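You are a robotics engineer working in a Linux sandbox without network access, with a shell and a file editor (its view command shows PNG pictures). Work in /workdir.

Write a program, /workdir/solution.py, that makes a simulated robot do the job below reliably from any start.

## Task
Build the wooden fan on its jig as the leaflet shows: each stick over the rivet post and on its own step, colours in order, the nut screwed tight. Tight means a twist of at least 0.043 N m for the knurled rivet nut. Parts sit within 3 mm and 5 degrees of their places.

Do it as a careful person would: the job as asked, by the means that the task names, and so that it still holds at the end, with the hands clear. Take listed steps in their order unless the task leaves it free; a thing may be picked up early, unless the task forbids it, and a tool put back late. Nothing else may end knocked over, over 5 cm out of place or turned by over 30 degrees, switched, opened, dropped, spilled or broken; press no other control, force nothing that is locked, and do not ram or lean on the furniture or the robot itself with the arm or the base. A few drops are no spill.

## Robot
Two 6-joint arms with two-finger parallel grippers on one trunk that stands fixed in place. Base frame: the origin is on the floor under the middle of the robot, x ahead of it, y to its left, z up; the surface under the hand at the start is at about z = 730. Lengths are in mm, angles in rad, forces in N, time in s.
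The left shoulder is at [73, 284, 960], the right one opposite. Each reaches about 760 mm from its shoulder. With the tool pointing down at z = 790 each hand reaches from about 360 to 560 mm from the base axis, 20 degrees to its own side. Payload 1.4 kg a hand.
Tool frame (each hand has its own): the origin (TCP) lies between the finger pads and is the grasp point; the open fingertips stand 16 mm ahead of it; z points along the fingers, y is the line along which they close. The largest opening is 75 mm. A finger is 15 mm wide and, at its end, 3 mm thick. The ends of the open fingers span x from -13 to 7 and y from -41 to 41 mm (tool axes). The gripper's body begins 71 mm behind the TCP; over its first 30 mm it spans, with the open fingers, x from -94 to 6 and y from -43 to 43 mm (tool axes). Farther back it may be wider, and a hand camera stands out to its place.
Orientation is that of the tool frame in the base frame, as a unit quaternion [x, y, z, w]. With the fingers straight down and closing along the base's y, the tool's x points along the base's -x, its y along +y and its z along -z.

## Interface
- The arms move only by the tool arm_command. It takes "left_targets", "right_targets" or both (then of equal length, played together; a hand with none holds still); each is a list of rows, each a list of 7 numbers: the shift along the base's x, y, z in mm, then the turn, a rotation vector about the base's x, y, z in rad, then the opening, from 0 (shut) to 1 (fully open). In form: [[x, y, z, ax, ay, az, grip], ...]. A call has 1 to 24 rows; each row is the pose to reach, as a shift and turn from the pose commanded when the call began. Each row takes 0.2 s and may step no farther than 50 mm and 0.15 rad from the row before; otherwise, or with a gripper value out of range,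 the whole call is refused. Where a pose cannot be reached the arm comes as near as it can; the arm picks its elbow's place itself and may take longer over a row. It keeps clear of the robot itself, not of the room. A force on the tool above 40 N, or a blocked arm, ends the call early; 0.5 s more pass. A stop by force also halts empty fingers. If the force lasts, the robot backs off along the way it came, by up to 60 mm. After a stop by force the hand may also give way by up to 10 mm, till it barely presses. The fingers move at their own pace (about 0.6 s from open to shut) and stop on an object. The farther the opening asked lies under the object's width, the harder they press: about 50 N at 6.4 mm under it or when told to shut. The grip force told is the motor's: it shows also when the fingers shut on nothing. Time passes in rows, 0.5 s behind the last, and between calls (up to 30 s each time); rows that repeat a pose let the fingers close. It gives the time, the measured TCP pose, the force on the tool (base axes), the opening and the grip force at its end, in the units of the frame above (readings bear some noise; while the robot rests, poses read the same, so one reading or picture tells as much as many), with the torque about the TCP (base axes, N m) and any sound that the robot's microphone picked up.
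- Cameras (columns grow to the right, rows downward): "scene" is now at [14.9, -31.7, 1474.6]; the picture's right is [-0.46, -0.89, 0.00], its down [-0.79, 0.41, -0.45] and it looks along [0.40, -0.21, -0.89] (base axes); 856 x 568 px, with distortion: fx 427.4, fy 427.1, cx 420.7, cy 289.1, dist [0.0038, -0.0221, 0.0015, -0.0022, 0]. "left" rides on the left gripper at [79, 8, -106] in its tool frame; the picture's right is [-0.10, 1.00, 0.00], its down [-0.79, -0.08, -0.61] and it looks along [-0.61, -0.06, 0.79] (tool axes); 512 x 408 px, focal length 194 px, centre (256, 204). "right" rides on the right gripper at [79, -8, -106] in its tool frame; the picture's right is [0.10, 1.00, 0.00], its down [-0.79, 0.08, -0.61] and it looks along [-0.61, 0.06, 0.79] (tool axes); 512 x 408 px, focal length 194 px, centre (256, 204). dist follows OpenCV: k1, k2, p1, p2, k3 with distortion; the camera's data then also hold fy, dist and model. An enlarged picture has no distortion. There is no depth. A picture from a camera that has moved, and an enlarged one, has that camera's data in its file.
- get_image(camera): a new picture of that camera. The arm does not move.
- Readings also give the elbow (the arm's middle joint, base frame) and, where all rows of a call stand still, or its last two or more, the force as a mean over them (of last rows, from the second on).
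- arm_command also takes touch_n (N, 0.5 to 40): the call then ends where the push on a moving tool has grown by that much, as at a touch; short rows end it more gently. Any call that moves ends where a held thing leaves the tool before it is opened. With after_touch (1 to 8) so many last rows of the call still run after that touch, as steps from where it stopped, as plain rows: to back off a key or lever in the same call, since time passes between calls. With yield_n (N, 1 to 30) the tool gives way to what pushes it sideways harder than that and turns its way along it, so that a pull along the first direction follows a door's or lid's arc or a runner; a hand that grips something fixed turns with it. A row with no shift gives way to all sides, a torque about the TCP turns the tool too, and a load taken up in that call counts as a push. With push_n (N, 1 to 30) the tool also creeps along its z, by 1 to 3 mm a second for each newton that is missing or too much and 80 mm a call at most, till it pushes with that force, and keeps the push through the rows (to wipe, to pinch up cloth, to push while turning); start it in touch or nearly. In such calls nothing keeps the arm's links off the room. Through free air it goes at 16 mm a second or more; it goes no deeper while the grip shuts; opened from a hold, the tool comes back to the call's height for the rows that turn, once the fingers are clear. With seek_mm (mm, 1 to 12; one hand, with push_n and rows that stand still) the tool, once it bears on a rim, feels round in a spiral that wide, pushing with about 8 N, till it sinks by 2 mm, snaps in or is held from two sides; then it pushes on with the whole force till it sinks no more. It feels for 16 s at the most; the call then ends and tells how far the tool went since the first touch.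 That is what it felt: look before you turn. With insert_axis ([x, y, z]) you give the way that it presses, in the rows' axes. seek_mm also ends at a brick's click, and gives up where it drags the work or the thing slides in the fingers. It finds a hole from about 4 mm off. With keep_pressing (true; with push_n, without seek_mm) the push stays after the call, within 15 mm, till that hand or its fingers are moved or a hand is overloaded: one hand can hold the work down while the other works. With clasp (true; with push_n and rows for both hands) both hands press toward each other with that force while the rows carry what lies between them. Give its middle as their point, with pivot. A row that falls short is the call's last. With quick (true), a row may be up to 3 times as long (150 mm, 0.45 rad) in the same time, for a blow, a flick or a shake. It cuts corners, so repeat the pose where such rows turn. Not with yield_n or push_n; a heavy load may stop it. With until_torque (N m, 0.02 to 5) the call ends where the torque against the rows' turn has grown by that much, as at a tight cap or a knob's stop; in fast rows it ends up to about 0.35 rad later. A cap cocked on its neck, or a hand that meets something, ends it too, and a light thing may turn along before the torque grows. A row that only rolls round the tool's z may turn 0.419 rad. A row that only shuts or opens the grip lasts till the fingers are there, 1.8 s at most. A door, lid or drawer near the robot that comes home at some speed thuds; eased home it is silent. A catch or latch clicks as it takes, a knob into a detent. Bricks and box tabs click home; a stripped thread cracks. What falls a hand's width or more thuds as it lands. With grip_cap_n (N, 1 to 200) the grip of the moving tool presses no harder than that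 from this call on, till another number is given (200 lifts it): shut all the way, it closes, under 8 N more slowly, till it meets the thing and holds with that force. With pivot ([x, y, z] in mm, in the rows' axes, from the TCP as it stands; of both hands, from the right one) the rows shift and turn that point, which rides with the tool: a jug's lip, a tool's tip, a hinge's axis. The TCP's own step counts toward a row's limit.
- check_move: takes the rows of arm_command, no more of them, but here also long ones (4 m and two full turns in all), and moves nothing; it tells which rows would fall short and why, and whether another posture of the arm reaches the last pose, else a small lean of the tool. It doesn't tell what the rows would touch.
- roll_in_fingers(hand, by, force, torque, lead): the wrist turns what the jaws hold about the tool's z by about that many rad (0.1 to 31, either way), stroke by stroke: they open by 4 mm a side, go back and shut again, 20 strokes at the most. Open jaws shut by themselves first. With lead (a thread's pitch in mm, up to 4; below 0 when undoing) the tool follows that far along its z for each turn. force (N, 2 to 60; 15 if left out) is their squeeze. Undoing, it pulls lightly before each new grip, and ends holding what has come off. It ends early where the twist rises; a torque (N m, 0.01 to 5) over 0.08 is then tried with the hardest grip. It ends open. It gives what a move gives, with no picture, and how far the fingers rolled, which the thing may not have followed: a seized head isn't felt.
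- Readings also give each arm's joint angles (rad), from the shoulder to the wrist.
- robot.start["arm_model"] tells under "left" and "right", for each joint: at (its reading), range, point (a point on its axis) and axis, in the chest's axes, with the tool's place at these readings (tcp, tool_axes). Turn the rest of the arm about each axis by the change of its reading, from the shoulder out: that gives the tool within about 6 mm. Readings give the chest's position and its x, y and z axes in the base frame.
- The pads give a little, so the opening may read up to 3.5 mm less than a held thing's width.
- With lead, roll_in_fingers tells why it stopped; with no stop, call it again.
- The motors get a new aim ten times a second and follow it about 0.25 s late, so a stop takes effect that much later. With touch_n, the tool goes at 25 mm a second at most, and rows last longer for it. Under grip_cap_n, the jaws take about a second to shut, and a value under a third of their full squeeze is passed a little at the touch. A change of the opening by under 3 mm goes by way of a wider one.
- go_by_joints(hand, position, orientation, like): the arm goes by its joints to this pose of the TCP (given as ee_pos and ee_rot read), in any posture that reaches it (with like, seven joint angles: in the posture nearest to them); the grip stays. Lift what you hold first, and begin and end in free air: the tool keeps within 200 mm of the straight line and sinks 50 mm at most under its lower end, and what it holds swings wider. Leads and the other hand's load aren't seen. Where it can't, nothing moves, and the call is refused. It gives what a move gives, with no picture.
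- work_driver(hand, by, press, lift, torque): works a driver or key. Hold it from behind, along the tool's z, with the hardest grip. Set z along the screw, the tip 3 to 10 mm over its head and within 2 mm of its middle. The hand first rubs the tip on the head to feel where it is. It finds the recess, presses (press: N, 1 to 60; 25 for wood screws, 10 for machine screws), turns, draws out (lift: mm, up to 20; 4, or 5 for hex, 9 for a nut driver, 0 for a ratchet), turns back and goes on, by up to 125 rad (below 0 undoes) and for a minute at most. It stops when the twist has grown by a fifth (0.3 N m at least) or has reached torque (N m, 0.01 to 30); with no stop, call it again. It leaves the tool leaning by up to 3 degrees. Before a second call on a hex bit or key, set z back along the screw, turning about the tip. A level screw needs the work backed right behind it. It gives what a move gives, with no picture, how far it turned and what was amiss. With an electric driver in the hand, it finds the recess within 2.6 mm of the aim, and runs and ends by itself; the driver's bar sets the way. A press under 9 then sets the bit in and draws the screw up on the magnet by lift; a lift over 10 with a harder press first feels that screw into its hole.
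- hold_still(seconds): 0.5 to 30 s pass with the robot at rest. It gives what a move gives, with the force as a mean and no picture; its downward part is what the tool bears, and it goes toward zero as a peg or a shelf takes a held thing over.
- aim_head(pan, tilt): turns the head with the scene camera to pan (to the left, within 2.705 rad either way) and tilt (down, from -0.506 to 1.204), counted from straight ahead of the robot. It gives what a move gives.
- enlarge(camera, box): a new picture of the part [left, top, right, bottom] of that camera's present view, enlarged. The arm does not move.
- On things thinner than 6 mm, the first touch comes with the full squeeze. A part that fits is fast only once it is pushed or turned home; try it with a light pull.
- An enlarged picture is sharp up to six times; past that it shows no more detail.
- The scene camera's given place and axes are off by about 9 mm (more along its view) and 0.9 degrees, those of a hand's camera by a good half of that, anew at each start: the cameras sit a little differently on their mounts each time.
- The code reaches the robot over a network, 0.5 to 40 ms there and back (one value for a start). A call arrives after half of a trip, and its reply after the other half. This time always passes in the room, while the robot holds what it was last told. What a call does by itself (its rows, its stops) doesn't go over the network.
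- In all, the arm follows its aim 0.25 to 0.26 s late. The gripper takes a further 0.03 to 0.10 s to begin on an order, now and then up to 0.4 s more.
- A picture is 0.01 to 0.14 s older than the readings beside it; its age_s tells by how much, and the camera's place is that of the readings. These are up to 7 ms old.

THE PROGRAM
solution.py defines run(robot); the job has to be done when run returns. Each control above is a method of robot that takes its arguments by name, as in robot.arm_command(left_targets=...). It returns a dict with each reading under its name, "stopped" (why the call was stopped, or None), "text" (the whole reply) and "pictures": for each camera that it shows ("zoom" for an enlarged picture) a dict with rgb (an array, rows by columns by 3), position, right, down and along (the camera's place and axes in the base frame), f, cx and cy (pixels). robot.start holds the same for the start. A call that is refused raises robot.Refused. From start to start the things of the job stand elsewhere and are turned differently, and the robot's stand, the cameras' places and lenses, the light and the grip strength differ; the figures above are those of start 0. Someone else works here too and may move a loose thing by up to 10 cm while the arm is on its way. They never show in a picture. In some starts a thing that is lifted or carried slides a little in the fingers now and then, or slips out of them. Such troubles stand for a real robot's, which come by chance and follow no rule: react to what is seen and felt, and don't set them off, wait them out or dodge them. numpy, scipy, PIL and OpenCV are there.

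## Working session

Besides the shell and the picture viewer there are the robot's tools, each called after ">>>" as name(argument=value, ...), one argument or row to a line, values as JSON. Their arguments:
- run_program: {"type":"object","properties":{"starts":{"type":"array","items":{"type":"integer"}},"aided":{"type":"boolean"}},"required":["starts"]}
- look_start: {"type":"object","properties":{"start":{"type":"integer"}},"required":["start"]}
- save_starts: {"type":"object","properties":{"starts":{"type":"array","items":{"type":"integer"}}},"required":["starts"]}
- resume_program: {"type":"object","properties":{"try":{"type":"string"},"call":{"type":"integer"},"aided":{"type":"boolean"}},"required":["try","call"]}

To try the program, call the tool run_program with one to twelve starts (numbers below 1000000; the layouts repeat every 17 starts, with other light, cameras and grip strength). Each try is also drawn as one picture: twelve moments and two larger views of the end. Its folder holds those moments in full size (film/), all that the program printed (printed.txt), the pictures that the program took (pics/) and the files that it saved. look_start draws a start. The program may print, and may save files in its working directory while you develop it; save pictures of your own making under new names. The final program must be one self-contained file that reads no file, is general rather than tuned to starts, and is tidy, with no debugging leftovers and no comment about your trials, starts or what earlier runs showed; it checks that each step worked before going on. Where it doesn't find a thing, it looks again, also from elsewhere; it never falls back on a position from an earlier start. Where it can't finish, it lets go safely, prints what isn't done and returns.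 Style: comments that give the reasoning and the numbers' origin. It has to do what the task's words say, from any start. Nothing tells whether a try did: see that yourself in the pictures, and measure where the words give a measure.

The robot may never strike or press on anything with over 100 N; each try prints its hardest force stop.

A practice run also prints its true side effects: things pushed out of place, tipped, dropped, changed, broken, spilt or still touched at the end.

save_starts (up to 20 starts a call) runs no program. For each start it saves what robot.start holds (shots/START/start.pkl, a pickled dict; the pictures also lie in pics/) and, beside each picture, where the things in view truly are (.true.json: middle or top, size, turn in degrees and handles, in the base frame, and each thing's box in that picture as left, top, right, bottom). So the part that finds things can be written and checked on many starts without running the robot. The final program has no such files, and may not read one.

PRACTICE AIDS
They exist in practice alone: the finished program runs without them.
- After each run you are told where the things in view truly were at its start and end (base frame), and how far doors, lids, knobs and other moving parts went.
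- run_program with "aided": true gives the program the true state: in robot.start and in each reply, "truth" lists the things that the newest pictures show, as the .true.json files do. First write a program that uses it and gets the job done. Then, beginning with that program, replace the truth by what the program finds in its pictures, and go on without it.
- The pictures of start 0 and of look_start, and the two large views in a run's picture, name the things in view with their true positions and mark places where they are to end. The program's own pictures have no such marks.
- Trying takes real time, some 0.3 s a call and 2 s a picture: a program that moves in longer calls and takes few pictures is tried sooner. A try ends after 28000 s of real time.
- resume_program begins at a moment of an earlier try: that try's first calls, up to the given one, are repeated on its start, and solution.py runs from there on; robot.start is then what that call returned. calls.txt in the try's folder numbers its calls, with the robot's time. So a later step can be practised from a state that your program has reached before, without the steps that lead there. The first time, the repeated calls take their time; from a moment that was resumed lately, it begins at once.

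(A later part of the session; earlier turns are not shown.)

```bash
cd /workdir && cat src/50_plan.py src/60_hands.py src/70_job.py
```

```text
# ------------------------------------------------------------------------------------------
# Choosing the arm and the grip. Costs have no unit; 1 is "a little awkward".
# ------------------------------------------------------------------------------------------

CRUISE = 835.0  # the TCP's height on its way: the fingertips pass 30 mm over the standing post
STAND = np.array([[-300, -430, 0], [140, 430, 893]], float)  # what the shoulders are mounted on
# The corners of the palm and of the camera's bracket, from where check_move finds the stand;
# the last one lies under the camera and keeps its view free.
HAND_CORNERS = np.array([[x, side * y, z] for side in (-1, 1) for x, y, z in (
    (-104, 82, -70), (25, 82, -70), (-104, 82, -130), (25, 82, -130), (120, 25, -140), (85, 15, -80))])
HANDOVER = 4.0  # the cost of laying a part down and taking it up anew


def gaps(places, points, corners):
    """How near points that ride on each of many poses come to the upright box round the corners."""
    points = points @ np.swapaxes(places[..., :3, :3], -1, -2) + places[..., None, :3, 3]
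    outside = np.maximum(corners.min(axis=0) - points, points - corners.max(axis=0))
    return length(np.maximum(outside, 0)).min(axis=-1)


def clearances(places, points, obstacles):
    """The gaps to each of the obstacles, which are given as (pose, corners)."""
    return np.array([gaps(inverse(place) @ places, points, corners) for place, corners in obstacles])


def strain(arm, tools):
    """Grows as the joints near their limits on the way down to these poses; endless beyond them."""
    over = tools.copy()
    over[..., 2, 3] = np.maximum(tools[..., 2, 3] + 25, CRUISE)
    joints = arm.solve(np.array([tools, over])) - arm.offsets
    room = np.minimum(joints - LOWEST, HIGHEST - joints).min(axis=0)
    possible = (room.min(axis=-1) > 0.04) & (gaps(tools, HAND_CORNERS, STAND) > 10)
    room = np.maximum(room, 0.04)
    # Two hands with their cameras need some 280 mm between their wrists.
    apart = length((tools @ pose(WRIST))[..., :2, 3] - apply(arm.other.rest, WRIST)[:2])
    cost = np.sum(0.06 / room / (room + 0.15), axis=-1) + np.clip(280 - apart, 0, None) / 5
    return np.where(possible, cost, np.inf)


def lies_flat(kind, places):
    """Whether a thin part has no room under it; on a rack it lies 6 mm higher than the plate."""
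    return (places[..., 2, 3] + kind.bottom < PLATE + 3) & (kind.ends < kind.bottom)


def taking(arm, kind, places):
    """The cost of each grip on a part at these places. A rolled hand can't reach a flat floor."""
    askew = lies_flat(kind, places)[..., None] & (kind.rolls != 0)
    return np.where(askew, np.inf, kind.costs + strain(arm, places[..., None, :, :] @ kind.grips))


def free_spots(kind, obstacles, table):
    """Poses on the known part of the table where a part can lie with room for the fingers."""
    (near, right), (far, left) = table
    yaws = np.arange(0, 360, 10 if kind.folds == 1 else 360) * DEGREE
    spots = np.array([level([x, y, TABLE - kind.bottom], yaw) @ pose(-kind.at * X)
                      for x in np.arange(near, far, 15) for y in np.arange(right, left, 30)
                      for yaw in yaws])
    outline = along(contour(kind.corners, 1000 * Z), 12)[:, :3]
    for obstacle in obstacles:
        spots = spots[clearances(spots, outline, [obstacle])[0] > 20]
    points = (spots @ np.c_[outline, np.ones(len(outline))].T)[:, :2].transpose(0, 2, 1)
    return spots[np.all((points > table[0]) & (points < table[1]), axis=(1, 2))]


def plan(arms, thing, goals, jig, obstacles, table):
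    """How best to get a part to one of the goals: (cost, arm, grip, goal, whether that is all).

    Where no grip serves both ends, the goal is a spot on the table from which another does.
    """
    kind = thing.kind
    tips = np.vstack(fingers(kind.width + 19, 0, 0, 6))
    near = clearances(thing.pose @ kind.grips, tips, obstacles)
    high = [apply(*obstacle)[:, 2].max() > thing.pose[2, 3] + kind.ends - 1 for obstacle in obstacles]
    crowding = np.sum(np.clip(12 - near[high], 0, None) ** 2, axis=0) / 12
    take = np.array([taking(arm, kind, thing.pose) + crowding for arm in arms])[:, None]
    tools = jig @ goals[:, None] @ kind.grips
    # Facing along the fan, the camera has the whole jig in view. Its -x is where the tool faces.
    facing = (1 + tools[..., :3, 0] @ jig[:3, 0]) * (kind.folds > 1)
    put = np.array([strain(arm, tools) + facing for arm in arms])
    options = [(take + put, goals, True)]
    spots = free_spots(kind, obstacles, table) if (take + put).min() > HANDOVER + 2 else []
    if len(spots):
        again = np.array([taking(arm, kind, spots) for arm in arms])
        onward = (again + put.min(axis=1, keepdims=True)).min(axis=(0, 2))
        lay = np.array([strain(arm, spots[:, None] @ kind.grips) for arm in arms])
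        options.append((take + lay + onward[:, None] + HANDOVER, spots, False))
    costs, ends, direct = min(options, key=lambda option: option[0].min())
    arm, end, grip = np.unravel_index(np.argmin(costs), costs.shape)
    return costs.min(), arms[arm], kind.grips[grip], ends[end], direct


# ------------------------------------------------------------------------------------------
# Looking, picking up and putting in place.
# ------------------------------------------------------------------------------------------

POST_TOP = POST_HEIGHT - SOCKET_DEPTH
# Where to aim, in mm off the measured place, when a part has not gone in at once.
NUDGES = [0 * X, 0 * X, X, -X, Y, -Y, 0 * X, 2 * X, -2 * X, X + Y, -X - Y, X - Y, Y - X]


class Bench:
    def __init__(self, robot):
        self.robot = robot
        self.arms = [Arm(robot, "left"), Arm(robot, "right")]
        self.arms[0].other, self.arms[1].other = self.arms[::-1]
        self.world = World(self.arms)
        self.jig, self.post = Thing("jig", JIG_KIND), Thing("post", POST_KIND)

    def views(self, arm, pictures, hidden_by=()):
        bodies = [apply(arm.place, body) for body in gripper_bulk(arm.width)]
        bodies += [body for thing in hidden_by if thing for body in thing.bulk]
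        return [View(picture, arm.place @ arm.mount, bodies) for picture in pictures]

    def fitted(self):
        return [thing for thing in self.world.things if thing.carrier is self.jig]

    def calibrate(self, arm):
        """Finds where the camera sits on the hand from where it sees the fingertips."""
        tips = end_of(fingers(arm.width, -14, 0.65, 8.3), TIP - 24, arm.mount[:3, 3])
        picture = arm.photograph(apply(arm.place, tips.lines[0][:, :3]), 14)
        fit = best_fit([View(picture, arm.mount)], tips, pose(), doubt(5, 5, 0.3, 0.5), 14)
        if fit.quality > 0.75:
            arm.mount = inverse(fit.pose) @ arm.mount
        return fit.quality > 0.75

    def locate(self, arm, thing, pictures, radius=5.0, yaws=(0.0,)):
        """Measures a loose thing near where it is thought to be; tells whether it was there."""
        self.world.loosen(thing, doubt(radius / 4, 0.01, 0.01, 0.2 + np.ptp(yaws) / DEGREE / 4))
        prior = self.world.expect(arm, thing)
        others = [arm.held] + (self.fitted() if thing is self.jig else [])
        radius += 2 * np.sqrt(max(prior[0, 0], prior[1, 1]))
        fit = best_fit(self.views(arm, pictures, others), thing.shape, thing.pose, prior, radius, yaws)
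        if fit.quality >= GOOD:
            self.world.learn(arm, thing, fit)
        return fit.quality >= GOOD

    def measure(self, arm, thing, pictures, prior, radius=3.0, hidden_by=(), shape=None):
        """Measures a thing on its carrier; the doubt is in the thing's own axes."""
        axes = np.kron(np.eye(2), thing.place[:3, :3])
        fit = best_fit(self.views(arm, pictures, hidden_by), shape or thing.shape, thing.place,
                       axes @ prior @ axes.T, radius)
        if fit.quality >= GOOD:
            thing.pose = inverse(thing.carrier.place) @ fit.pose
        return fit.quality >= GOOD

    def close_up(self, arm, thing, margin):
        corners = thing.kind.corners
        if thing.carrier is arm:
            corners = corners[corners[:, 0] < 40]
        return arm.photograph(apply(thing.place, corners), margin)

    def overview(self, arm):
        return arm.photograph(self.jig.bulk[0], 10)

    def pick(self, arm, thing, grip):
        kind = thing.kind
        arm.opening = kind.width + 19
        arm.travel(raised(thing.pose @ grip, 45), CRUISE)
        yaws = np.arange(-4, 5, 2) * DEGREE if kind.folds < 12 else (0.0,)
        if not self.locate(arm, thing, [self.close_up(arm, thing, 18)], 8, yaws):
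            raise Trouble(f"the {thing.name} is not where it was")
        # Over a floor, the fingers are lined up just above it and then set down on it.
        hover = kind.bottom - kind.ends + 2.5 if lies_flat(kind, thing.pose) else 0.0
        for _ in range(4):
            arm.settle(raised(thing.pose @ grip, hover))
            if not self.locate(arm, thing, [self.close_up(arm, thing, 8)], 3):
                raise Trouble(f"the {thing.name} is not where it was")
            miss = step_between(raised(thing.pose @ grip, hover), arm.place)
            if length(miss[:2]) < 2.0 and abs(miss[2]) < 1.0:
                break
        if hover:
            arm.sink(raised(thing.pose @ grip, hover - 5), 1.2)
        held = inverse(arm.place) @ thing.pose
        arm.set_fingers(0)
        if not kind.width - 4.5 < arm.width < kind.width + 2:
            raise Trouble(f"the fingers closed to {arm.width:.1f} mm on the {thing.name}")
        held[1, 3] = 0
        thing.pose, thing.carrier, arm.held = held, arm, thing
        arm.move(raised(arm.place, 25))

    def aim(self, arm, goal):
        """The tool pose that brings the held thing to a pose on the jig."""
        return self.jig.pose @ goal @ inverse(arm.held.pose)

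    def miss(self, arm, goal):
        return step_between(self.jig.pose @ goal, arm.held.place)

    def see_jig(self, arm, radius=3.0):
        whole = self.overview(arm)
        if not self.locate(arm, self.jig, [whole], radius):
            raise Trouble("the jig is not where it was")
        return whole

    def see_held(self, arm, pictures, prior):
        if not self.measure(arm, arm.held, pictures, prior):
            raise Trouble(f"the {arm.held.name} is not seen in the fingers")

    def see_post(self, arm):
        """Measures the tip of the post, which has half a millimetre of play in its socket."""
        tip = end_of([SHAFT], POST_HEIGHT - 7, apply(inverse(self.post.place) @ arm.place, arm.mount[:3, 3]))
        picture = arm.photograph(apply(self.post.place, SHAFT), 6)
        self.post.pose = pose(-SOCKET_DEPTH * Z)
        return self.measure(arm, self.post, [picture], doubt(0.8, 0.1, 0.1, 0.1), 2.0, [arm.held], tip)

    def arrive(self, arm, mouth):
        """Carries the part to just beyond its mouth, where both are in plain view."""
        beyond = raised(self.aim(arm, mouth), 16) @ pose(-12 * X)
        arm.travel(beyond, CRUISE + 25 * (arm.held is self.post))
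        whole = self.see_jig(arm, 8)
        self.see_held(arm, [self.close_up(arm, arm.held, 14), whole], doubt(1.0, 0.7, 1.0, 2))

    def line_up(self, arm, goal):
        for _ in range(4):
            arm.settle(self.aim(arm, goal))
            self.see_jig(arm)
            miss = self.miss(arm, goal)
            if length(miss[:2]) < 1.0 and abs(miss[2]) < 1.5 and abs(miss[5]) < 0.8 * DEGREE:
                return

    def engage(self, arm, mouth, depth):
        """Lowers the part from its mouth by depth. The arm is soft, so one that misses rests lightly."""
        for nudge in NUDGES:
            self.line_up(arm, pose(0.8 * nudge + 2 * Z) @ mouth)
            arm.sink(self.aim(arm, pose(0.8 * nudge - (depth + 2) * Z) @ mouth), 1.2)
            self.see_jig(arm)
            if self.miss(arm, mouth)[2] < -0.7 * depth:
                return
        raise Trouble(f"the {arm.held.name} does not go in")

    def seat_post(self, arm, goal):
        mouth = raised(goal, SOCKET_DEPTH)
        self.arrive(arm, mouth)
        self.engage(arm, mouth, SOCKET_DEPTH)
        self.let_go(arm, goal, self.jig)

    def over_post(self, arm, goal):
        """Brings the part to the post; gives the pose in which its underside meets the tip."""
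        mouth = raised(goal, POST_TOP - arm.held.kind.bottom - goal[2, 3])
        self.arrive(arm, mouth)
        self.see_post(arm)
        return pose(self.post.pose[:3, 3] * [1, 1, 0]) @ mouth

    def thread(self, arm, goal):
        mouth = self.over_post(arm, goal)
        # The fingertips reach below the part, so it is let go where they are just clear.
        tips = apply(inverse(arm.held.pose), np.vstack(fingers(arm.width, 0, 0, 3)))
        drop = max(arm.held.kind.bottom - tips[:, 2].min(), 0) + 0.5
        way = mouth[2, 3] - goal[2, 3] - drop
        self.engage(arm, mouth, min(way, 8))
        arm.sink(self.aim(arm, raised(mouth, -way)))
        self.let_go(arm, goal, self.jig)

    def let_go(self, arm, place, carrier=None):
        thing = arm.held
        arm.set_fingers(thing.kind.width + 8)
        arm.held = None
        self.world.put(thing, place, doubt(4, 0.3, 0.1, 2))
        thing.carrier = carrier
        arm.move(raised(arm.place, 55), 8)

    def lay_down(self, arm, spot):
        kind = arm.held.kind
        tool = raised(spot, max(kind.bottom - kind.ends, 0)) @ inverse(arm.held.pose)
        arm.travel(raised(tool, 25), CRUISE)
        arm.settle(raised(tool, 3))
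        arm.sink(raised(tool, -3), 1.2)
        self.let_go(arm, spot)


# ------------------------------------------------------------------------------------------
# The job, in the leaflet's order.
# ------------------------------------------------------------------------------------------

HALF_FAN = ["guard", "red", "orange", "yellow", "green", "blue"]
KINDS = {"post": POST_KIND, "washer": WASHER_KIND, "nut": NUT_KIND, "guard": GUARD_KIND,
         **dict.fromkeys(HALF_FAN[1:], STICK_KIND)}


def leaflet():
    """The name of each part in turn, with the poses on the jig that all count as its place."""
    top = STEP_HEIGHTS[-1] - GUARD_KIND.bottom
    steps = [("post", -SOCKET_DEPTH, 0), ("washer", WASHER_HEIGHT, 0)]
    steps += [(name, height - KINDS[name].bottom, angle)
              for name, height, angle in zip(HALF_FAN + HALF_FAN[::-1], STEP_HEIGHTS, STEP_ANGLES)]
    steps += [("washer", top + WASHER_HEIGHT, 0), ("nut", top + WASHER_HEIGHT + NUT_HEIGHT, 0)]
    return [(name, np.array([level(z * Z, yaw + more) for more in
                             np.linspace(0, 2 * np.pi, KINDS[name].folds, endpoint=False)]))
            for name, z, yaw in steps]


class Job(Bench):
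    def __init__(self, robot):
        super().__init__(robot)
        self.to_do, self.racks, self.working = leaflet(), [], None

    def loose(self, name):
        return [thing for thing in self.world.things if thing.name == name and not thing.carrier]

    def mark_out(self):
        """The table reaches at least as far as the things on it, and so does the free room.

        Each arm is to rest folded up high, and turned as far outward as that room allows.
        """
        self.racks = [thing.pose for thing in self.world.things if thing.name in HALF_FAN]
        corners = np.vstack([apply(*obstacle) for obstacle in self.obstacles()])[:, :2]
        self.table = corners.min(axis=0) - 15, corners.max(axis=0)
        for arm, edge in zip(self.arms, (self.table[1][1], self.table[0][1])):
            # The folded hand stands 300 mm out from the swing axis.
            swing = arm.sign * np.arcsin(np.clip(arm.sign * (edge - arm.base[1]) / 300, 0, 0.85))
            arm.rest = hand(arm.base + turn(swing * Z) @ [200, 0, 30], swing)

    def use(self, arm):
        if self.working not in (None, arm):
            self.working.travel(self.working.rest, 900)
        self.working = arm

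    def obstacles(self, but=None):
        return ([(thing.place, thing.kind.corners) for thing in self.world.things if thing is not but]
                + [(place, RACK) for place in self.racks])

    def plan_for(self, thing, goals):
        return plan(self.arms, thing, goals, self.jig.pose, self.obstacles(thing), self.table)

    def choose(self):
        """Of two like parts, takes the one that leaves the easier work for both."""
        name, goals = self.to_do[0]
        later = [goals for other, goals in self.to_do[1:] if other == name]
        choices = []
        for thing in self.loose(name):
            cost, *way = self.plan_for(thing, goals)
            cost += sum(min(self.plan_for(other, then)[0], 100) for then in later
                        for other in self.loose(name) if other is not thing)
            choices.append((cost, thing, *way))
        return min(choices, key=lambda choice: choice[0])

    def advance(self):
        cost, thing, arm, grip, goal, direct = self.choose()
        if cost == np.inf:
            raise Trouble(f"neither arm can bring the {thing.name} to its place")
        self.use(arm)
        self.pick(arm, thing, grip)
        if not direct:
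            return self.lay_down(arm, goal)
        {POST_KIND: self.seat_post, NUT_KIND: self.screw}.get(thing.kind, self.thread)(arm, goal)
        self.to_do.pop(0)
```

```bash
cd /workdir && cat dev/wrap.py dev/seed.py dev/x3.py dev/x0.py dev/v.py dev/ed.py dev/build.sh; cat my/p1.py; ls runs shots my | head -150
```

```text
# ================= development wrapper (not part of the final program) =================
import pickle, time, os, json, traceback
np.set_printoptions(precision=2, suppress=True, linewidth=200)
_LOG = open('log.txt', 'w'); _FITS = []; _PECKS = []; _STATE = dict(t=0.0, calls=0, pic=0)
def log(*a):
    print(f"[{_STATE['t']:6.1f} c{_STATE['calls']}]", *a, file=_LOG, flush=True)
def dg(s): return np.r_[s[:3], s[3:] / DEGREE]
class _Robot:
    def __init__(s, r): s._r = r; s.start = r.start; s.Refused = r.Refused
    def __getattr__(s, n):
        if n.startswith('__'): raise AttributeError(n)
        def f(**kw):
            r = getattr(s._r, n)(**kw); _STATE['calls'] += 1; _STATE['t'] = r.get('time_s', _STATE['t']); _STATE['last'] = r if 'right_wrist_force' in r else _STATE.get('last')
            if n not in ('arm_command', 'enlarge', 'get_image') or r.get('stopped') or 'reach' in r['text'] or 'sound' in r['text'] or 'heard' in r['text'] or 'short' in r['text']:
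                log('CALL', n, {k: v for k, v in kw.items() if 'targets' not in k}, ' | '.join(l for l in r['text'].split('\n') if not l.startswith(('left_', 'right_', 'chest', 'time_s', 'head'))))
            return r
        return f
def overlay(view, shape, place, label=''):
    im = (np.clip((view.picture.rgb[:, :, ::-1] / 255) ** .75 * 1.1, 0, 1) * 255).astype(np.uint8).copy()
    px = view.draw(shape, place)[1]; ok = view.free[view.cell(px)] > 0
    for u in px[ok]: cv2.circle(im, (int(round(u[0])), int(round(u[1]))), 0 if view.picture.focal < 300 else 1, (255, 0, 255), -1)
    cv2.putText(im, label, (4, 400), 0, .5, (0, 0, 255), 1, cv2.LINE_AA); return im
_best_fit = best_fit
def best_fit(views, shape, place, prior, radius, yaws=(0.0,), *a, **kw):
    t = time.process_time(); fit = _best_fit(views, shape, place, prior, radius, yaws, *a, **kw); n = len(_FITS)
    name = {id(k.shape): s for s, k in globals().items() if isinstance(k, Kind)}.get(id(shape), 'other').replace('_KIND', '')
    log(f'  fit{n} {name} q={fit.quality:.2f} n={fit.count} r={radius:.0f}', dg(fit.step), f'{time.process_time() - t:.2f}s')
    _FITS.append(dict(name=name, shape=None if name != 'other' else shape.lines, place=place, prior=prior, radius=radius, yaws=yaws, step=fit.step, q=fit.quality,
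                      views=[(v.picture.number, v.camera, np.packbits(v.free)) for v in views]))
    return fit
_pic_init = Picture.__init__
def _pi(s, data):
    _pic_init(s, data); s.number = _STATE['calls']
Picture.__init__ = _pi
def _traced(cls, name, after=None):
    f = getattr(cls, name)
    def g(s, *a, **kw):
        if not after: log(name, *[getattr(x, 'name', getattr(x, 'side', '')) for x in a])
        r = f(s, *a, **kw)
        if after: after(s, a, r)
        return r
    setattr(cls, name, g)
_traced(Arm, 'settle', lambda s, a, r: log('  settle miss(read)', dg(step_between(a[0], s.place)), 'dq', (s.joints - s.joints_for(a[0])) * 1e3, s.ways) or _PECKS.append((s.side, s.joints, s.solve(s.sent), s.joints_for(a[0]), s.ways, s.joints_for(raised(a[0], 20)))))
_traced(Arm, 'sink', lambda s, a, r: log('  sink miss(read)', dg(step_between(a[0], s.place)), 'F', _STATE['last'][s.side + '_wrist_force']))
_traced(Arm, 'set_fingers', lambda s, a, r: log('  fingers', a[0], '->', s.width, _STATE['last'][s.side + '_gripper_force']))
_traced(World, 'learn', lambda s, a, r: log('    learn', a[1].name, a[1].pose[:3, 3], round(yaw_of(a[1].pose) / DEGREE, 1), 'off', a[0].offsets / DEGREE, 'left', dg(a[0].leftover)))
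_trouble = Trouble.__init__
Trouble.__init__ = lambda s, *a: (log('TROUBLE', *a), _trouble(s, *a))[1]
for _n in ('pick', 'let_go', 'arrive', 'engage', 'lay_down', 'screw'):
    if hasattr(Bench, _n): _traced(Bench, _n)
_traced(Bench, 'miss', lambda s, a, r: log('  MISS', dg(r)))
_traced(Bench, 'see_held', lambda s, a, r: log('  in hand', dg(step_between(DOWN, a[0].held.pose))))
_traced(Bench, 'see_post', lambda s, a, r: log('  post', r, s.post.pose[:3, 3]))
_traced(Job, 'choose', lambda s, a, r: log('PLAN', len(s.to_do), f'{r[0]:.1f}', r[1].name, r[1].pose[:3, 3], r[2].side, dg(step_between(DOWN, r[3]))[3:], r[4][:3, 3], round(yaw_of(r[4]) / DEGREE), r[5]))
class _Pickler(pickle.Pickler):
    def persistent_id(s, o):
        if isinstance(o, _Robot): return 'robot'
        if isinstance(o, Picture): return 'lens'
        if isinstance(o, (Kind, Shape)):
            for n, k in globals().items():
                if n.endswith('_KIND') and (k is o or k.shape is o): return n + ('' if k is o else '.shape')
        if isinstance(o, type) and o.__name__ in ('Job', 'Arm', 'World', 'Thing'): return o.__name__
def checkpoint(job, tag=''):
    _Pickler(open(f"ck_{_STATE['calls']}.pkl", 'wb')).dump(job); log('CHECKPOINT', tag)
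def restore(robot, path):
    class U(pickle.Unpickler):
        def persistent_load(s, n):
            if n == 'lens': return Picture(pickle.load(open('/workdir/shots/0/start.pkl', 'rb'))['pictures']['right'])
            return robot if n == 'robot' else eval(n)
    _STATE['calls'] = int(path.split('_')[-1][:-4]); return U(open(path, 'rb')).load()
_run = globals().get('run')
def run(robot):
    try: (globals().get('main') or _run)(_Robot(robot))
    except Exception: log(traceback.format_exc()); print(traceback.format_exc()[-150:])
    finally: pickle.dump(_FITS, open('fits.pkl', 'wb')); pickle.dump(_PECKS, open('pecks.pkl', 'wb'))

def seed(job, layout):
    for name, place in pickle.load(open('/workdir/my/layouts.pkl', 'rb'))[layout]:
        t = {'jig': job.jig, 'post': job.post}.get(name) or Thing(name, KINDS[name])
        job.world.put(t, place, doubt(3, .3, .1, 1.5))
    job.mark_out()

def main(robot):
    job = Job(robot); seed(job, 0); L, R = job.arms; job.screw = None
    for A, looks in ((L, (([300, 0, 930], -.7), ([330, -60, 880], -1.2))), (R, (([340, -225, 930], 0), ([350, -150, 880], -.5), ([370, -290, 860], .6)))):
        job.use(A)
        for i, (p, yaw) in enumerate(looks):
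            A.travel(hand(p, yaw), 850)
            if i == 0: log('cal', job.calibrate(A))
            job.locate(A, job.jig, [job.overview(A)], 10, np.arange(-6, 7, 2) * DEGREE)
    while len(job.to_do) > 1:
        checkpoint(job); job.advance()
    checkpoint(job)

def seed(job):
    """truth from the saved starts, for experiments"""
    s = [globals().get('LAYOUT', 0)]
    th = pickle.load(open('/workdir/my/layouts.pkl', 'rb'))[s[0]]; things = []
    for name, place in th:
        t = {'jig': job.jig, 'post': job.post}.get(name) or Thing(name, dict(washer=WASHER_KIND, nut=NUT_KIND, guard=GUARD_KIND).get(name, STICK_KIND))
        job.world.put(t, place, doubt(3, .3, .1, 1.5)); things.append(t)
    return things
def thread(job, A, goal, hover=2.0, drop=1.0):
    t = A.held; tipz = POST_HEIGHT - SOCKET_DEPTH
    up = goal.copy(); up[2, 3] = tipz + hover - t.kind.bottom
    A.travel(job.aim(A, raised(up @ pose(22 * X), 12)), CRUISE)
    job.survey_hub(A, True)
    job.measure(A, job.post, [job.close_up(A, job.post, 6)], doubt(.5, .3, 1, 1), hidden_by=[t]); log('post', dg(step_between(pose(), job.post.pose)))
    up[:2, 3] = apply(job.post.pose, POST_HEIGHT * Z)[:2]
    log('in hand', dg(step_between(t.pose, inverse(t.grip))))
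    job.line_up(A, up, .7); log('hover miss', dg(step_between(job.jig.pose @ up, t.place)))
    low = raised(up, -14); A.sink(job.aim(A, low), 1.5); job.survey_hub(A); log('threaded', dg(step_between(job.jig.pose @ low, t.place)))
    low = raised(goal, drop); A.sink(job.aim(A, low)); job.survey_hub(A); log('down', dg(step_between(job.jig.pose @ low, t.place)))
    job.let_go(A, goal)
    job.locate(A, job.jig, [job.overview(A)]); job.measure(A, t, [job.close_up(A, t, 8)], doubt(1, 1, 1, 1), hidden_by=[job.post]); log('RESULT', dg(step_between(goal, t.pose)))

def prologue(robot):
    job = Bench(robot); things = seed(job); L, A = job.arms
    L.travel(hand([250, 330, 960]), 950)
    A.travel(hand([340, -225, 930]), 930); log('cal', job.calibrate(A))
    for p, yaw in (([340, -225, 930], 0), ([350, -150, 880], -.5), ([370, -290, 860], .6)):
        A.travel(hand(p, yaw), 850); job.locate(A, job.jig, [job.overview(A)], 10, np.arange(-6, 7, 2) * DEGREE)
    return job, things, A
def resync(A, tool):
    q = A.joints_for(tool); T = A.forward(q)
    A.read(A.robot.go_by_joints(hand=A.side, position=T[:3, 3].tolist(), orientation=Rotation.from_matrix(T[:3, :3]).as_quat().tolist())); A.sent = T
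"""viewer: v.py RUN cols scale items...   items: c43 (picture of call 43), c40-50, f12 (fit overlay), f12-15"""
import sys, glob, json, pickle, re, os
sys.path.insert(0, '/workdir/dev')
from mont import mont
exec(''.join(open(f).read() for f in sorted(glob.glob('/workdir/src/*.py'))))
np.set_printoptions(precision=2, suppress=True, linewidth=200)
src = open('/workdir/dev/wrap.py').read(); exec(src[src.index('def overlay'):src.index('_best_fit =')]); exec(src[src.index('def dg'):src.index('class _Robot')])
class Run:
    def __init__(s, name):
        s.dir = glob.glob(f'/workdir/runs/{name}')[0]
        s.fits = pickle.load(open(s.dir + '/fits.pkl', 'rb')) if os.path.exists(s.dir + '/fits.pkl') else []
        fs = sorted(glob.glob(s.dir + '/pics/*zoom.png'), key=lambda f: int(f.split('/')[-1].split('_')[0]))
        calls = [int(l.split()[0].rstrip(':.')) for l in open(s.dir + '/calls.txt') if 'enlarge' in l]
        s.files = dict(zip(calls[::-1], fs[::-1]))
    def picture(s, call):
        f = s.files[call]; d = json.load(open(f[:-4] + '.json')); d['rgb'] = cv2.imread(f)[:, :, ::-1].copy(); return Picture(d)
    def fit(s, n):
        d = s.fits[n]; vs = []
        for num, cam, free in d['views']:
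            v = View(s.picture(num), cam); v.free = np.unpackbits(free).reshape(v.free.shape); vs.append(v)
        return vs, (Shape(d['shape']) if d['name'] == 'other' else globals()[d['name'] + '_KIND'].shape), d
if __name__ == '__main__':
    ims, lab = [], []; r = Run(sys.argv[1])
    for a in sys.argv[4:]:
        if a[0] not in 'cf': r = Run(a); continue
        lo, hi = int(a[1:].split('-')[0]), int(a[1:].split('-')[-1])
        for n in range(lo, hi + 1):
            if a[0] == 'c':
                if n in r.files: ims.append((np.clip((cv2.imread(r.files[n]) / 255) ** .75 * 1.1, 0, 1) * 255).astype(np.uint8)); lab.append(f'c{n}')
            elif n < len(r.fits):
                vs, sh, d = r.fit(n); ims.append(overlay(vs[0], sh, stepped(d['place'], d['step']), f"{d['name']} q={d['q']:.2f}")); lab.append(f"f{n} c{d['views'][0][0]}")
    mont(ims, '/workdir/my/m.png', int(sys.argv[2]), float(sys.argv[3]), lab)
def sub(path, a, b, n=1):
    path='/workdir/'+path; s=open(path).read(); assert a in s, (path,a); open(path,'w').write(s.replace(a,b,n))
def between(path, a, b, new):
    path='/workdir/'+path; s=open(path).read(); i=s.index(a); j=s.index(b,i) if b else len(s); open(path,'w').write(s[:i]+new+s[j:])
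#!/bin/bash
# build.sh [dev files...]: no args = clean build
cd /workdir; cat src/*.py > solution.py; for f in "$@"; do cat dev/$f.py >> solution.py; done; python3 -m py_compile solution.py
import sys; sys.path.insert(0,'/workdir/dev')
from v import *
import time
class R: pass
exec(open('/workdir/dev/seed.py').read())
r=R(); r.start=pickle.load(open('/workdir/shots/0/start.pkl','rb'))
def desc(g): 
    y=abs(yaw_of(g@DOWN))>1; return ('R' if y else '')+('' if abs(g[2,2])>.9999 else f"({np.degrees(np.arcsin(g[0,2]))*(-1 if y else 1):.0f},{np.degrees(np.arcsin(g[2,1])):.0f})")
t0=time.time()
for s in (map(int,sys.argv[1:]) if sys.argv[1:] else range(17)):
    job=Job(r); seed(job,s); out=[]
    while job.loose(job.to_do[0][0]) and len(out)<30:
        cost,t,a,g,e,d=job.choose(); cost=job.plan_for(t,job.to_do[0][1])[0]
        out.append(f"{t.name[:2]}{a.side[0].upper()}{cost:.0f}{desc(g) if t.kind.folds==1 else ''}"+('' if d else f'>{e[0,3]:.0f},{e[1,3]:.0f},{yaw_of(e)/DEGREE:.0f}'))
        t.pose=e
        if d: t.carrier=job.jig; job.to_do.pop(0)
        if len(job.to_do)==1: break
    print(s,' '.join(out))
print(time.time()-t0)
my:
Tp.pkl
Tr.pkl
Ts.pkl
Ts2.pkl
a.png
b.png
c2.py
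layouts.pkl
m.png
m0.png
m1.png
m2.png
m3.png
p1.py
q.py

runs:
002_start0
003_start0
004_start0
004_start17
005_start0
005_start17
005_start34
005_start51
006_start0
006_start17
007_start0
007_start17
008_start0
009_start0
010_start0
011_start0
011_start17
012_start0
013_start0
013_start17
013_start34
014_start0
014_start17
015_start0
016_start0
017_start0
018_start24
018_start7

shots:
0
1
10
11
12
13
14
15
16
2
3
4
5
6
7
8
9
```

```bash
cd /workdir && ls start0/pics shots/0 shots/0/pics runs/017_start0 | head -120; tail -30 runs/017_start0/log.txt; cat shots/0/pics/*scene*.true.json | head -80
```

```text
runs/017_start0:
calls.txt
ck_112.pkl
ck_13.pkl
ck_138.pkl
ck_167.pkl
ck_192.pkl
ck_213.pkl
ck_227.pkl
ck_251.pkl
ck_265.pkl
ck_295.pkl
ck_314.pkl
ck_333.pkl
ck_349.pkl
ck_371.pkl
ck_390.pkl
ck_431.pkl
ck_445.pkl
ck_471.pkl
ck_498.pkl
ck_72.pkl
ck_86.pkl
film
film.png
fits.pkl
log.txt
pecks.pkl
pics
printed.txt
solution.py

shots/0:
pics
start.pkl

shots/0/pics:
000_left.json
000_left.png
000_left.true.json
000_right.json
000_right.png
000_right.true.json
000_scene.json
000_scene.png
000_scene.true.json

start0/pics:
000_left.json
000_left.png
000_right.json
000_right.png
000_scene.json
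000_scene.png
[ 861.8 c483]   post True [-0.57 -0.4  -8.  ]
[ 861.8 c483] engage right  
[ 865.3 c484]   settle miss(read) [-0.98  0.28  1.11 -0.15  0.1   0.02] dq [ 2.82 -3.67  0.12  5.83 -2.01 -2.45] [ 1  1  1 -1  1  1]
[ 865.3 c485]   fit189 JIG q=0.95 n=146 r=7 [-0.48 -0.18 -0.66  0.04 -0.    0.07] 0.03s
[ 865.3 c485]     learn jig [ 313.57 -222.53  741.89] -1.7 off [-1.14  0.62 -0.98  2.47  0.87 -4.52] left [ 1.33 -0.35  0.81 -0.05 -0.02 -0.02]
[ 865.3 c485]   MISS [-0.68  0.54  1.75 -0.19  0.1  -0.05]
[ 868.9 c486]   settle miss(read) [-0.49 -0.31 -0.88 -0.06  0.1   0.29] dq [ 0.43  2.49  1.28 -1.79 -0.55  4.69] [ 1  1  1 -1  1  1]
[ 868.9 c487]   fit190 JIG q=0.95 n=147 r=5 [-0.19  0.39 -0.2   0.07  0.07 -0.01] 0.03s
[ 868.9 c487]     learn jig [ 313.64 -222.45  741.89] -1.7 off [-1.14  0.62 -0.98  2.47  0.87 -4.52] left [ 1.27 -0.37  1.06 -0.12 -0.09 -0.02]
[ 868.9 c487]   MISS [-0.41 -0.64 -0.69 -0.13  0.03  0.3 ]
[ 871.6 c488]   sink miss(read) [-0.89 -0.63  7.58 -0.01  0.03  0.3 ] F [-0.4, -0.6, 7.9]
[ 871.6 c489]   fit191 JIG q=0.95 n=134 r=6 [ 0.49 -0.15 -0.8   0.03 -0.04 -0.03] 0.03s
[ 871.6 c489]     learn jig [ 313.85 -222.64  741.89] -1.7 off [-1.14  0.61 -0.97  2.46  0.87 -4.52] left [ 1.16 -0.28  1.8  -0.15 -0.05 -0.01]
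[ 871.6 c489]   MISS [-1.38 -0.42 -1.64 -0.04  0.08  0.33]
[ 875.2 c490]   settle miss(read) [-1.15  1.06 -1.12  0.07 -0.04  0.22] dq [ 4.28 -0.22  6.06 -6.78  1.02 -0.51] [ 1  1  1 -1  1  1]
[ 875.2 c491]   fit192 JIG q=0.95 n=146 r=5 [-0.44 -0.21  0.72 -0.02  0.04  0.02] 0.03s
[ 875.2 c491]     learn jig [ 313.63 -222.73  741.89] -1.7 off [-1.14  0.61 -0.96  2.46  0.87 -4.52] left [ 1.22 -0.24  1.1  -0.12 -0.09 -0.02]
[ 875.2 c491]   MISS [-0.75  1.28 -1.86  0.09 -0.08  0.19]
[ 878.8 c492]   settle miss(read) [ 0.73  0.06 -0.73 -0.02  0.15 -0.15] dq [-0.93  6.24 -4.94  1.31  0.29 -1.75] [ 1  1  1 -1  1  1]
[ 878.8 c493]   fit193 JIG q=0.97 n=146 r=5 [-0.27  0.11 -0.07  0.02  0.03 -0.04] 0.03s
[ 878.8 c493]     learn jig [ 313.51 -222.71  741.89] -1.7 off [-1.14  0.61 -0.96  2.46  0.87 -4.52] left [ 1.24 -0.24  1.17 -0.14 -0.11 -0.  ]
[ 878.8 c493]   MISS [ 0.93 -0.03 -0.68 -0.04  0.12 -0.11]
[ 881.6 c494]   sink miss(read) [ 0.57  0.45 -0.12  0.2  -0.1  -0.  ] F [0.1, -0.1, 1.8]
[ 881.6 c495]   fit194 JIG q=0.94 n=124 r=6 [ 0.02  0.47 -0.1   0.07 -0.05  0.05] 0.03s
[ 881.6 c495]     learn jig [ 313.4  -222.56  741.89] -1.7 off [-1.14  0.61 -0.96  2.46  0.87 -4.52] left [ 1.23 -0.31  1.17 -0.2  -0.06 -0.02]
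[ 881.6 c495]   MISS [  0.51   0.13 -10.08   0.14  -0.05  -0.05]
[ 882.5 c496]   sink miss(read) [ 0.4   0.28 -1.1   0.13 -0.05 -0.05] F [0.4, -0.1, 0.3]
[ 882.5 c496] let_go right  jig
[ 883.7 c497]   fingers 24.0 -> 24.2 0.1
[ 885.6 c498] CHECKPOINT 
{"time_s": 0.0, "things": [{"name": "fan jig", "centre": [395.0, -225.0, 755.0], "size": [330.0, 210.0, 51.0], "yaw": -90.0, "tilt": 0, "foot_top_z": [730.0, 781.0], "box": [335, 200, 522, 351]}, {"name": "rivet post", "centre": [223.0, -229.0, 756.0], "size": [16.0, 16.0, 52.0], "yaw": 2.0, "tilt": 0, "foot_top_z": [730.0, 782.0], "box": [461, 331, 473, 348]}, {"name": "pearl washer", "centre": [255.0, 130.0, 750.0], "size": [16.0, 14.0, 4.0], "yaw": -90.0, "tilt": 0, "foot_top_z": [748.0, 752.0], "box": [262, 412, 272, 422]}, {"name": "pearl washer", "centre": [272.0, -588.0, 750.0], "size": [16.0, 14.0, 4.0], "yaw": -86.0, "tilt": 0, "foot_top_z": [748.0, 752.0], "box": [606, 239, 615, 246]}, {"name": "fan guard stick", "centre": [443.0, -520.0, 750.0], "size": [179.0, 22.0, 4.0], "yaw": -86.0, "tilt": 0, "foot_top_z": [748.0, 751.0], "box": [499, 175, 568, 214]}, {"name": "red fan stick", "centre": [347.0, 74.0, 749.0], "size": [179.0, 22.0, 2.0], "yaw": -90.0, "tilt": 0, "foot_top_z": [748.0, 750.0], "box": [231, 329, 330, 379]}, {"name": "orange fan stick", "centre": [318.0, -529.0, 749.0], "size": [179.0, 22.0, 2.0], "yaw": -86.0, "tilt": 0, "foot_top_z": [748.0, 750.0], "box": [538, 216, 607, 259]}, {"name": "yellow fan stick", "centre": [473.0, 74.0, 749.0], "size": [179.0, 22.0, 2.0], "yaw": -90.0, "tilt": 0, "foot_top_z": [748.0, 750.0], "box": [212, 295, 257, 319]}, {"name": "green fan stick", "centre": [527.0, -513.0, 749.0], "size": [179.0, 22.0, 2.0], "yaw": -86.0, "tilt": 0, "foot_top_z": [748.0, 750.0], "box":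 [476, 151, 544, 187]}, {"name": "blue fan stick", "centre": [389.0, 74.0, 749.0], "size": [179.0, 22.0, 2.0], "yaw": -90.0, "tilt": 0, "foot_top_z": [748.0, 750.0], "box": [224, 313, 323, 358]}, {"name": "blue fan stick", "centre": [360.0, -526.0, 749.0], "size": [179.0, 22.0, 2.0], "yaw": -86.0, "tilt": 0, "foot_top_z": [748.0, 750.0], "box": [525, 202, 594, 243]}, {"name": "green fan stick", "centre": [515.0, 74.0, 749.0], "size": [179.0, 22.0, 2.0], "yaw": -90.0, "tilt": 0, "foot_top_z": [748.0, 750.0], "box": [207, 278, 250, 301]}, {"name": "yellow fan stick", "centre": [485.0, -517.0, 749.0], "size": [179.0, 22.0, 2.0], "yaw": -86.0, "tilt": 0, "foot_top_z": [748.0, 750.0], "box": [488, 163, 556, 200]}, {"name": "orange fan stick", "centre": [305.0, 74.0, 749.0], "size": [179.0, 22.0, 2.0], "yaw": -90.0, "tilt": 0, "foot_top_z": [748.0, 750.0], "box": [238, 350, 339, 402]}, {"name": "red fan stick", "centre": [401.0, -523.0, 749.0], "size": [179.0, 22.0, 2.0], "yaw": -86.0, "tilt": 0, "foot_top_z": [748.0, 750.0], "box": [511, 188, 580, 228]}, {"name": "fan guard stick", "centre": [431.0, 74.0, 750.0], "size": [179.0, 22.0, 4.0], "yaw": -90.0, "tilt": 0, "foot_top_z": [748.0, 751.0], "box": [218, 314, 262, 338]}]}
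```

View /workdir/start0/pics/000_scene.png

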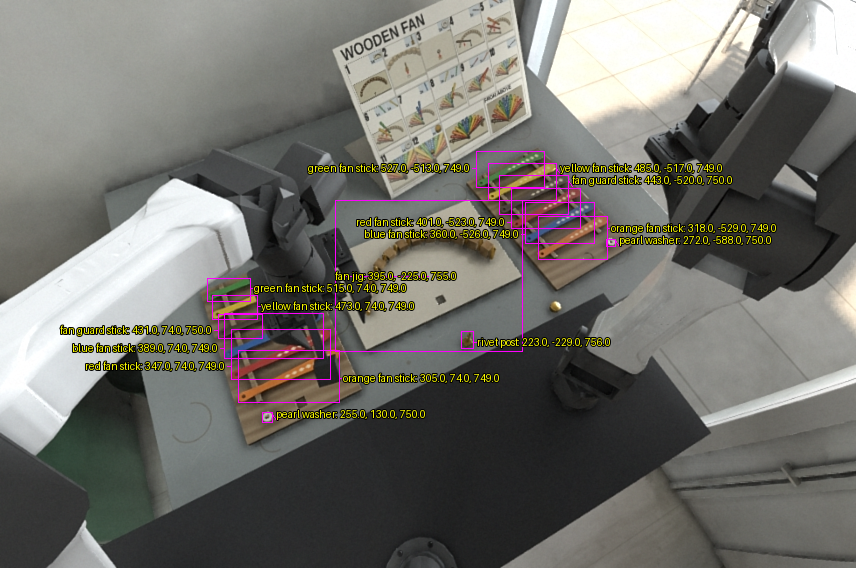

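```bash
cd /workdir && cat runs/004_start0/calls.txt | head -60; ls runs/004_start0/pics | head -100; cat dev/mont.py; cat runs/017_start0/printed.txt | tail -30
```

```text
1 2.1 s arm_command
2 5.3 s arm_command
3 5.3 s enlarge
4 5.3 s enlarge
5 5.3 s enlarge
6 5.4 s enlarge
7 5.4 s enlarge
8 6.9 s arm_command
9 6.9 s enlarge
10 6.9 s enlarge
11 7.0 s enlarge
12 7.0 s enlarge
13 7.0 s enlarge
14 9.5 s arm_command
15 9.6 s enlarge
16 9.6 s enlarge
17 9.6 s enlarge
18 9.6 s enlarge
19 9.6 s enlarge
20 13.4 s arm_command
21 13.4 s enlarge
22 13.4 s enlarge
23 13.4 s enlarge
24 13.4 s enlarge
25 13.5 s enlarge
26 16.0 s arm_command
27 16.0 s enlarge
28 16.0 s enlarge
29 16.1 s enlarge
30 16.1 s enlarge
31 16.1 s enlarge
32 18.8 s arm_command
33 18.8 s enlarge
34 18.9 s enlarge
35 18.9 s enlarge
36 18.9 s enlarge
37 18.9 s enlarge
38 24.2 s arm_command
39 25.0 s arm_command
40 25.0 s enlarge
41 25.0 s enlarge
42 25.0 s enlarge
43 25.1 s enlarge
44 25.1 s enlarge
45 28.0 s arm_command
46 29.5 s arm_command
47 29.5 s enlarge
48 29.6 s enlarge
49 30.9 s arm_command
50 30.9 s enlarge
51 30.9 s enlarge
52 33.8 s arm_command
53 33.9 s enlarge
54 33.9 s enlarge
55 36.6 s arm_command
56 36.6 s enlarge
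57 36.6 s enlarge
58 38.6 s arm_command
59 38.6 s enlarge
60 38.6 s enlarge
000_left.json
000_left.png
000_right.json
000_right.png
000_scene.json
000_scene.png
004_zoom.json
004_zoom.png
005_zoom.json
005_zoom.png
006_zoom.json
006_zoom.png
007_zoom.json
007_zoom.png
008_zoom.json
008_zoom.png
010_zoom.json
010_zoom.png
011_zoom.json
011_zoom.png
012_zoom.json
012_zoom.png
013_zoom.json
013_zoom.png
014_zoom.json
014_zoom.png
016_zoom.json
016_zoom.png
017_zoom.json
017_zoom.png
018_zoom.json
018_zoom.png
019_zoom.json
019_zoom.png
020_zoom.json
020_zoom.png
023_zoom.json
023_zoom.png
024_zoom.json
024_zoom.png
025_zoom.json
025_zoom.png
026_zoom.json
026_zoom.png
027_zoom.json
027_zoom.png
029_zoom.json
029_zoom.png
030_zoom.json
030_zoom.png
031_zoom.json
031_zoom.png
032_zoom.json
032_zoom.png
033_zoom.json
033_zoom.png
036_zoom.json
036_zoom.png
037_zoom.json
037_zoom.png
038_zoom.json
038_zoom.png
039_zoom.json
039_zoom.png
040_zoom.json
040_zoom.png
044_zoom.json
044_zoom.png
045_zoom.json
045_zoom.png
046_zoom.json
046_zoom.png
047_zoom.json
047_zoom.png
048_zoom.json
048_zoom.png
052_zoom.json
052_zoom.png
053_zoom.json
053_zoom.png
055_zoom.json
055_zoom.png
056_zoom.json
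056_zoom.png
058_zoom.json
058_zoom.png
059_zoom.json
059_zoom.png
062_zoom.json
062_zoom.png
063_zoom.json
063_zoom.png
065_zoom.json
065_zoom.png
066_zoom.json
066_zoom.png
068_zoom.json
068_zoom.png
069_zoom.json
069_zoom.png
import sys,cv2,numpy as np,glob
def mont(files,out,cols=3,scale=1,labels=None):
    ims=[]
    for k,f in enumerate(files):
        i=cv2.imread(f) if isinstance(f,str) else f.copy()
        if ims and i.shape!=ims[0].shape: i=cv2.resize(i,ims[0].shape[1::-1])
        elif scale!=1: i=cv2.resize(i,None,fx=scale,fy=scale,interpolation=cv2.INTER_AREA if scale<1 else cv2.INTER_CUBIC)
        l=labels[k] if labels else (f.split('/')[-1][:-4] if isinstance(f,str) else str(k))
        cv2.putText(i,l,(4,16),0,.5,(0,0,255),1,cv2.LINE_AA); ims.append(i)
    while len(ims)%cols: ims.append(np.zeros_like(ims[0]))
    cv2.imwrite(out,np.vstack([np.hstack(ims[i:i+cols]) for i in range(0,len(ims),cols)]))
if __name__=='__main__':
    run=sys.argv[1]; cols=int(sys.argv[2]); sc=float(sys.argv[3])
    fs=[]
    for a in sys.argv[4:]:
        r=range(int(a.split('-')[0]),int(a.split('-')[-1])+1)
        for n in r: fs+=glob.glob(f'runs/{run}/pics/{n:03d}_*.png')
    mont(fs,'my/m.png',cols,sc)
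```

```bash
cd /workdir && python3 dev/mont.py 004_start0 8 0.4 4-70
```

```text
(no output)
```

View /workdir/my/m.png

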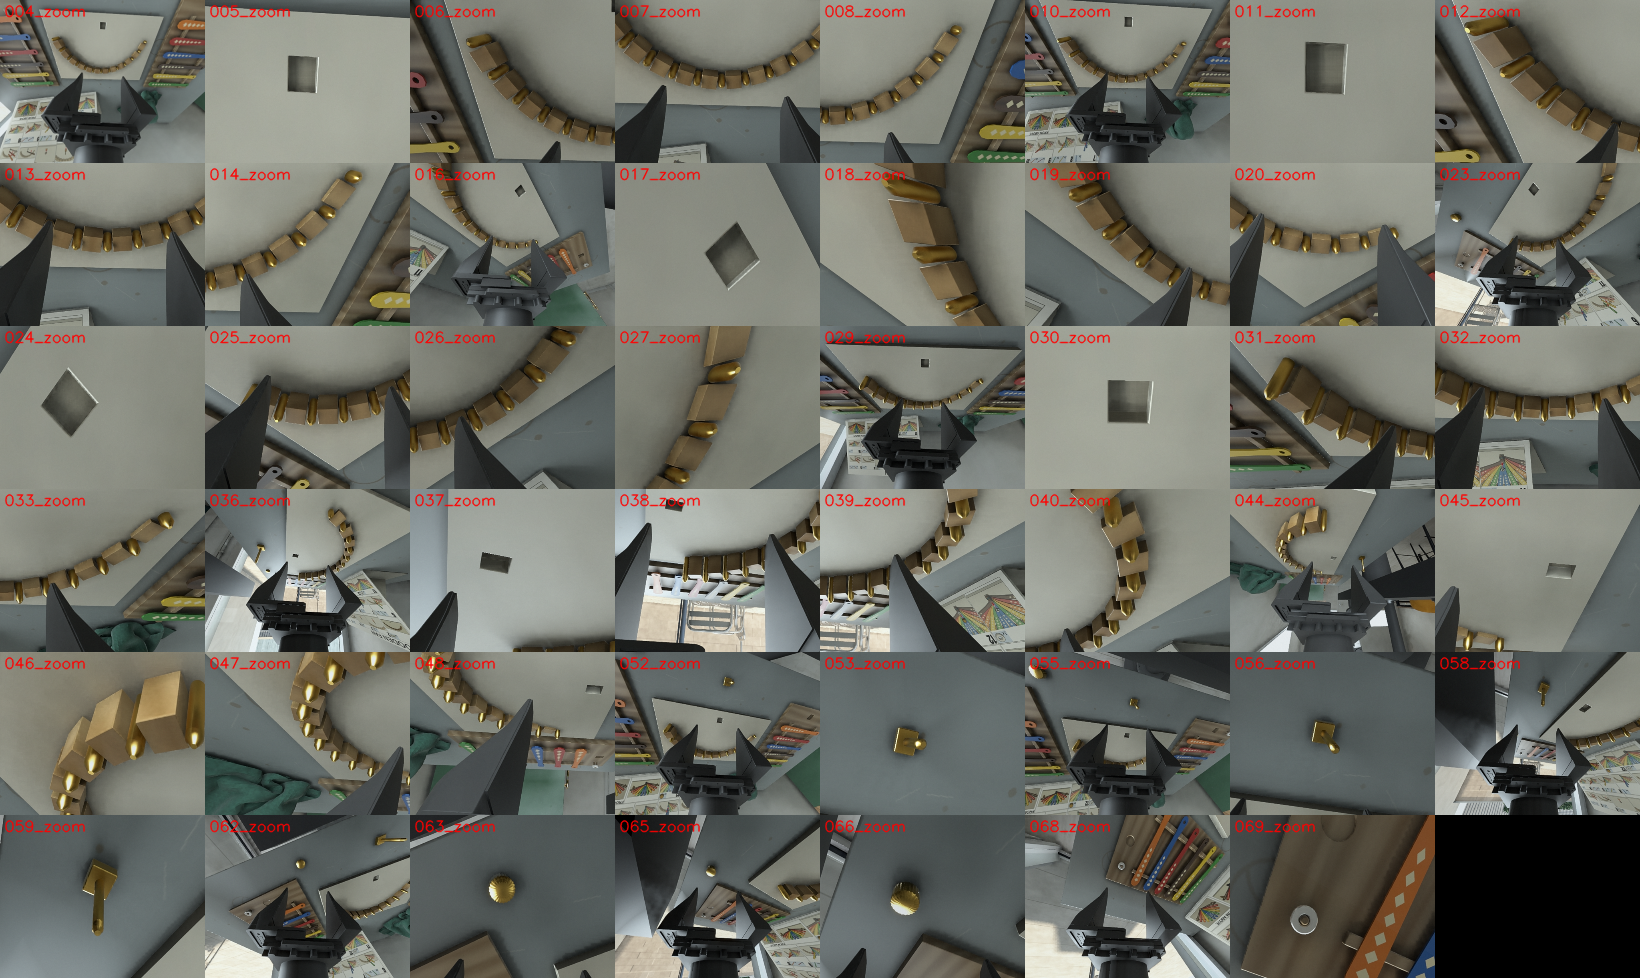

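```bash
cd /workdir && python3 - <<'E'
import cv2,numpy as np
a=[cv2.imread(f'runs/004_start0/pics/{n:03d}_zoom.png') for n in (63,66,59)]
c=[a[0][130:290,140:300],a[1][130:290,130:290],a[2][70:310,120:360]]
c=[cv2.resize(x,(560,560),interpolation=cv2.INTER_CUBIC) for x in c]
cv2.imwrite('my/m.png',(np.clip((np.hstack(c)/255)**.7*1.1,0,1)*255).astype(np.uint8))
E
cat runs/004_start0/pics/063_zoom.json runs/004_start0/pics/066_zoom.json
```

```text
{"position": [162.1, -422.3, 910.9], "right": [0.2527, 0.9579, 0.1364], "down": [0.7476, -0.2828, 0.601], "along": [0.6143, -0.05, -0.7875], "f": 583.3, "cx": 280.0, "cy": 429.0, "age_s": 0.044}{"position": [167.4, -339.4, 868.6], "right": [0.8183, 0.5734, -0.0401], "down": [0.3609, -0.4582, 0.8123], "along": [0.4474, -0.6791, -0.5819], "f": 582.2, "cx": 260.5, "cy": 401.6, "age_s": 0.031}
```

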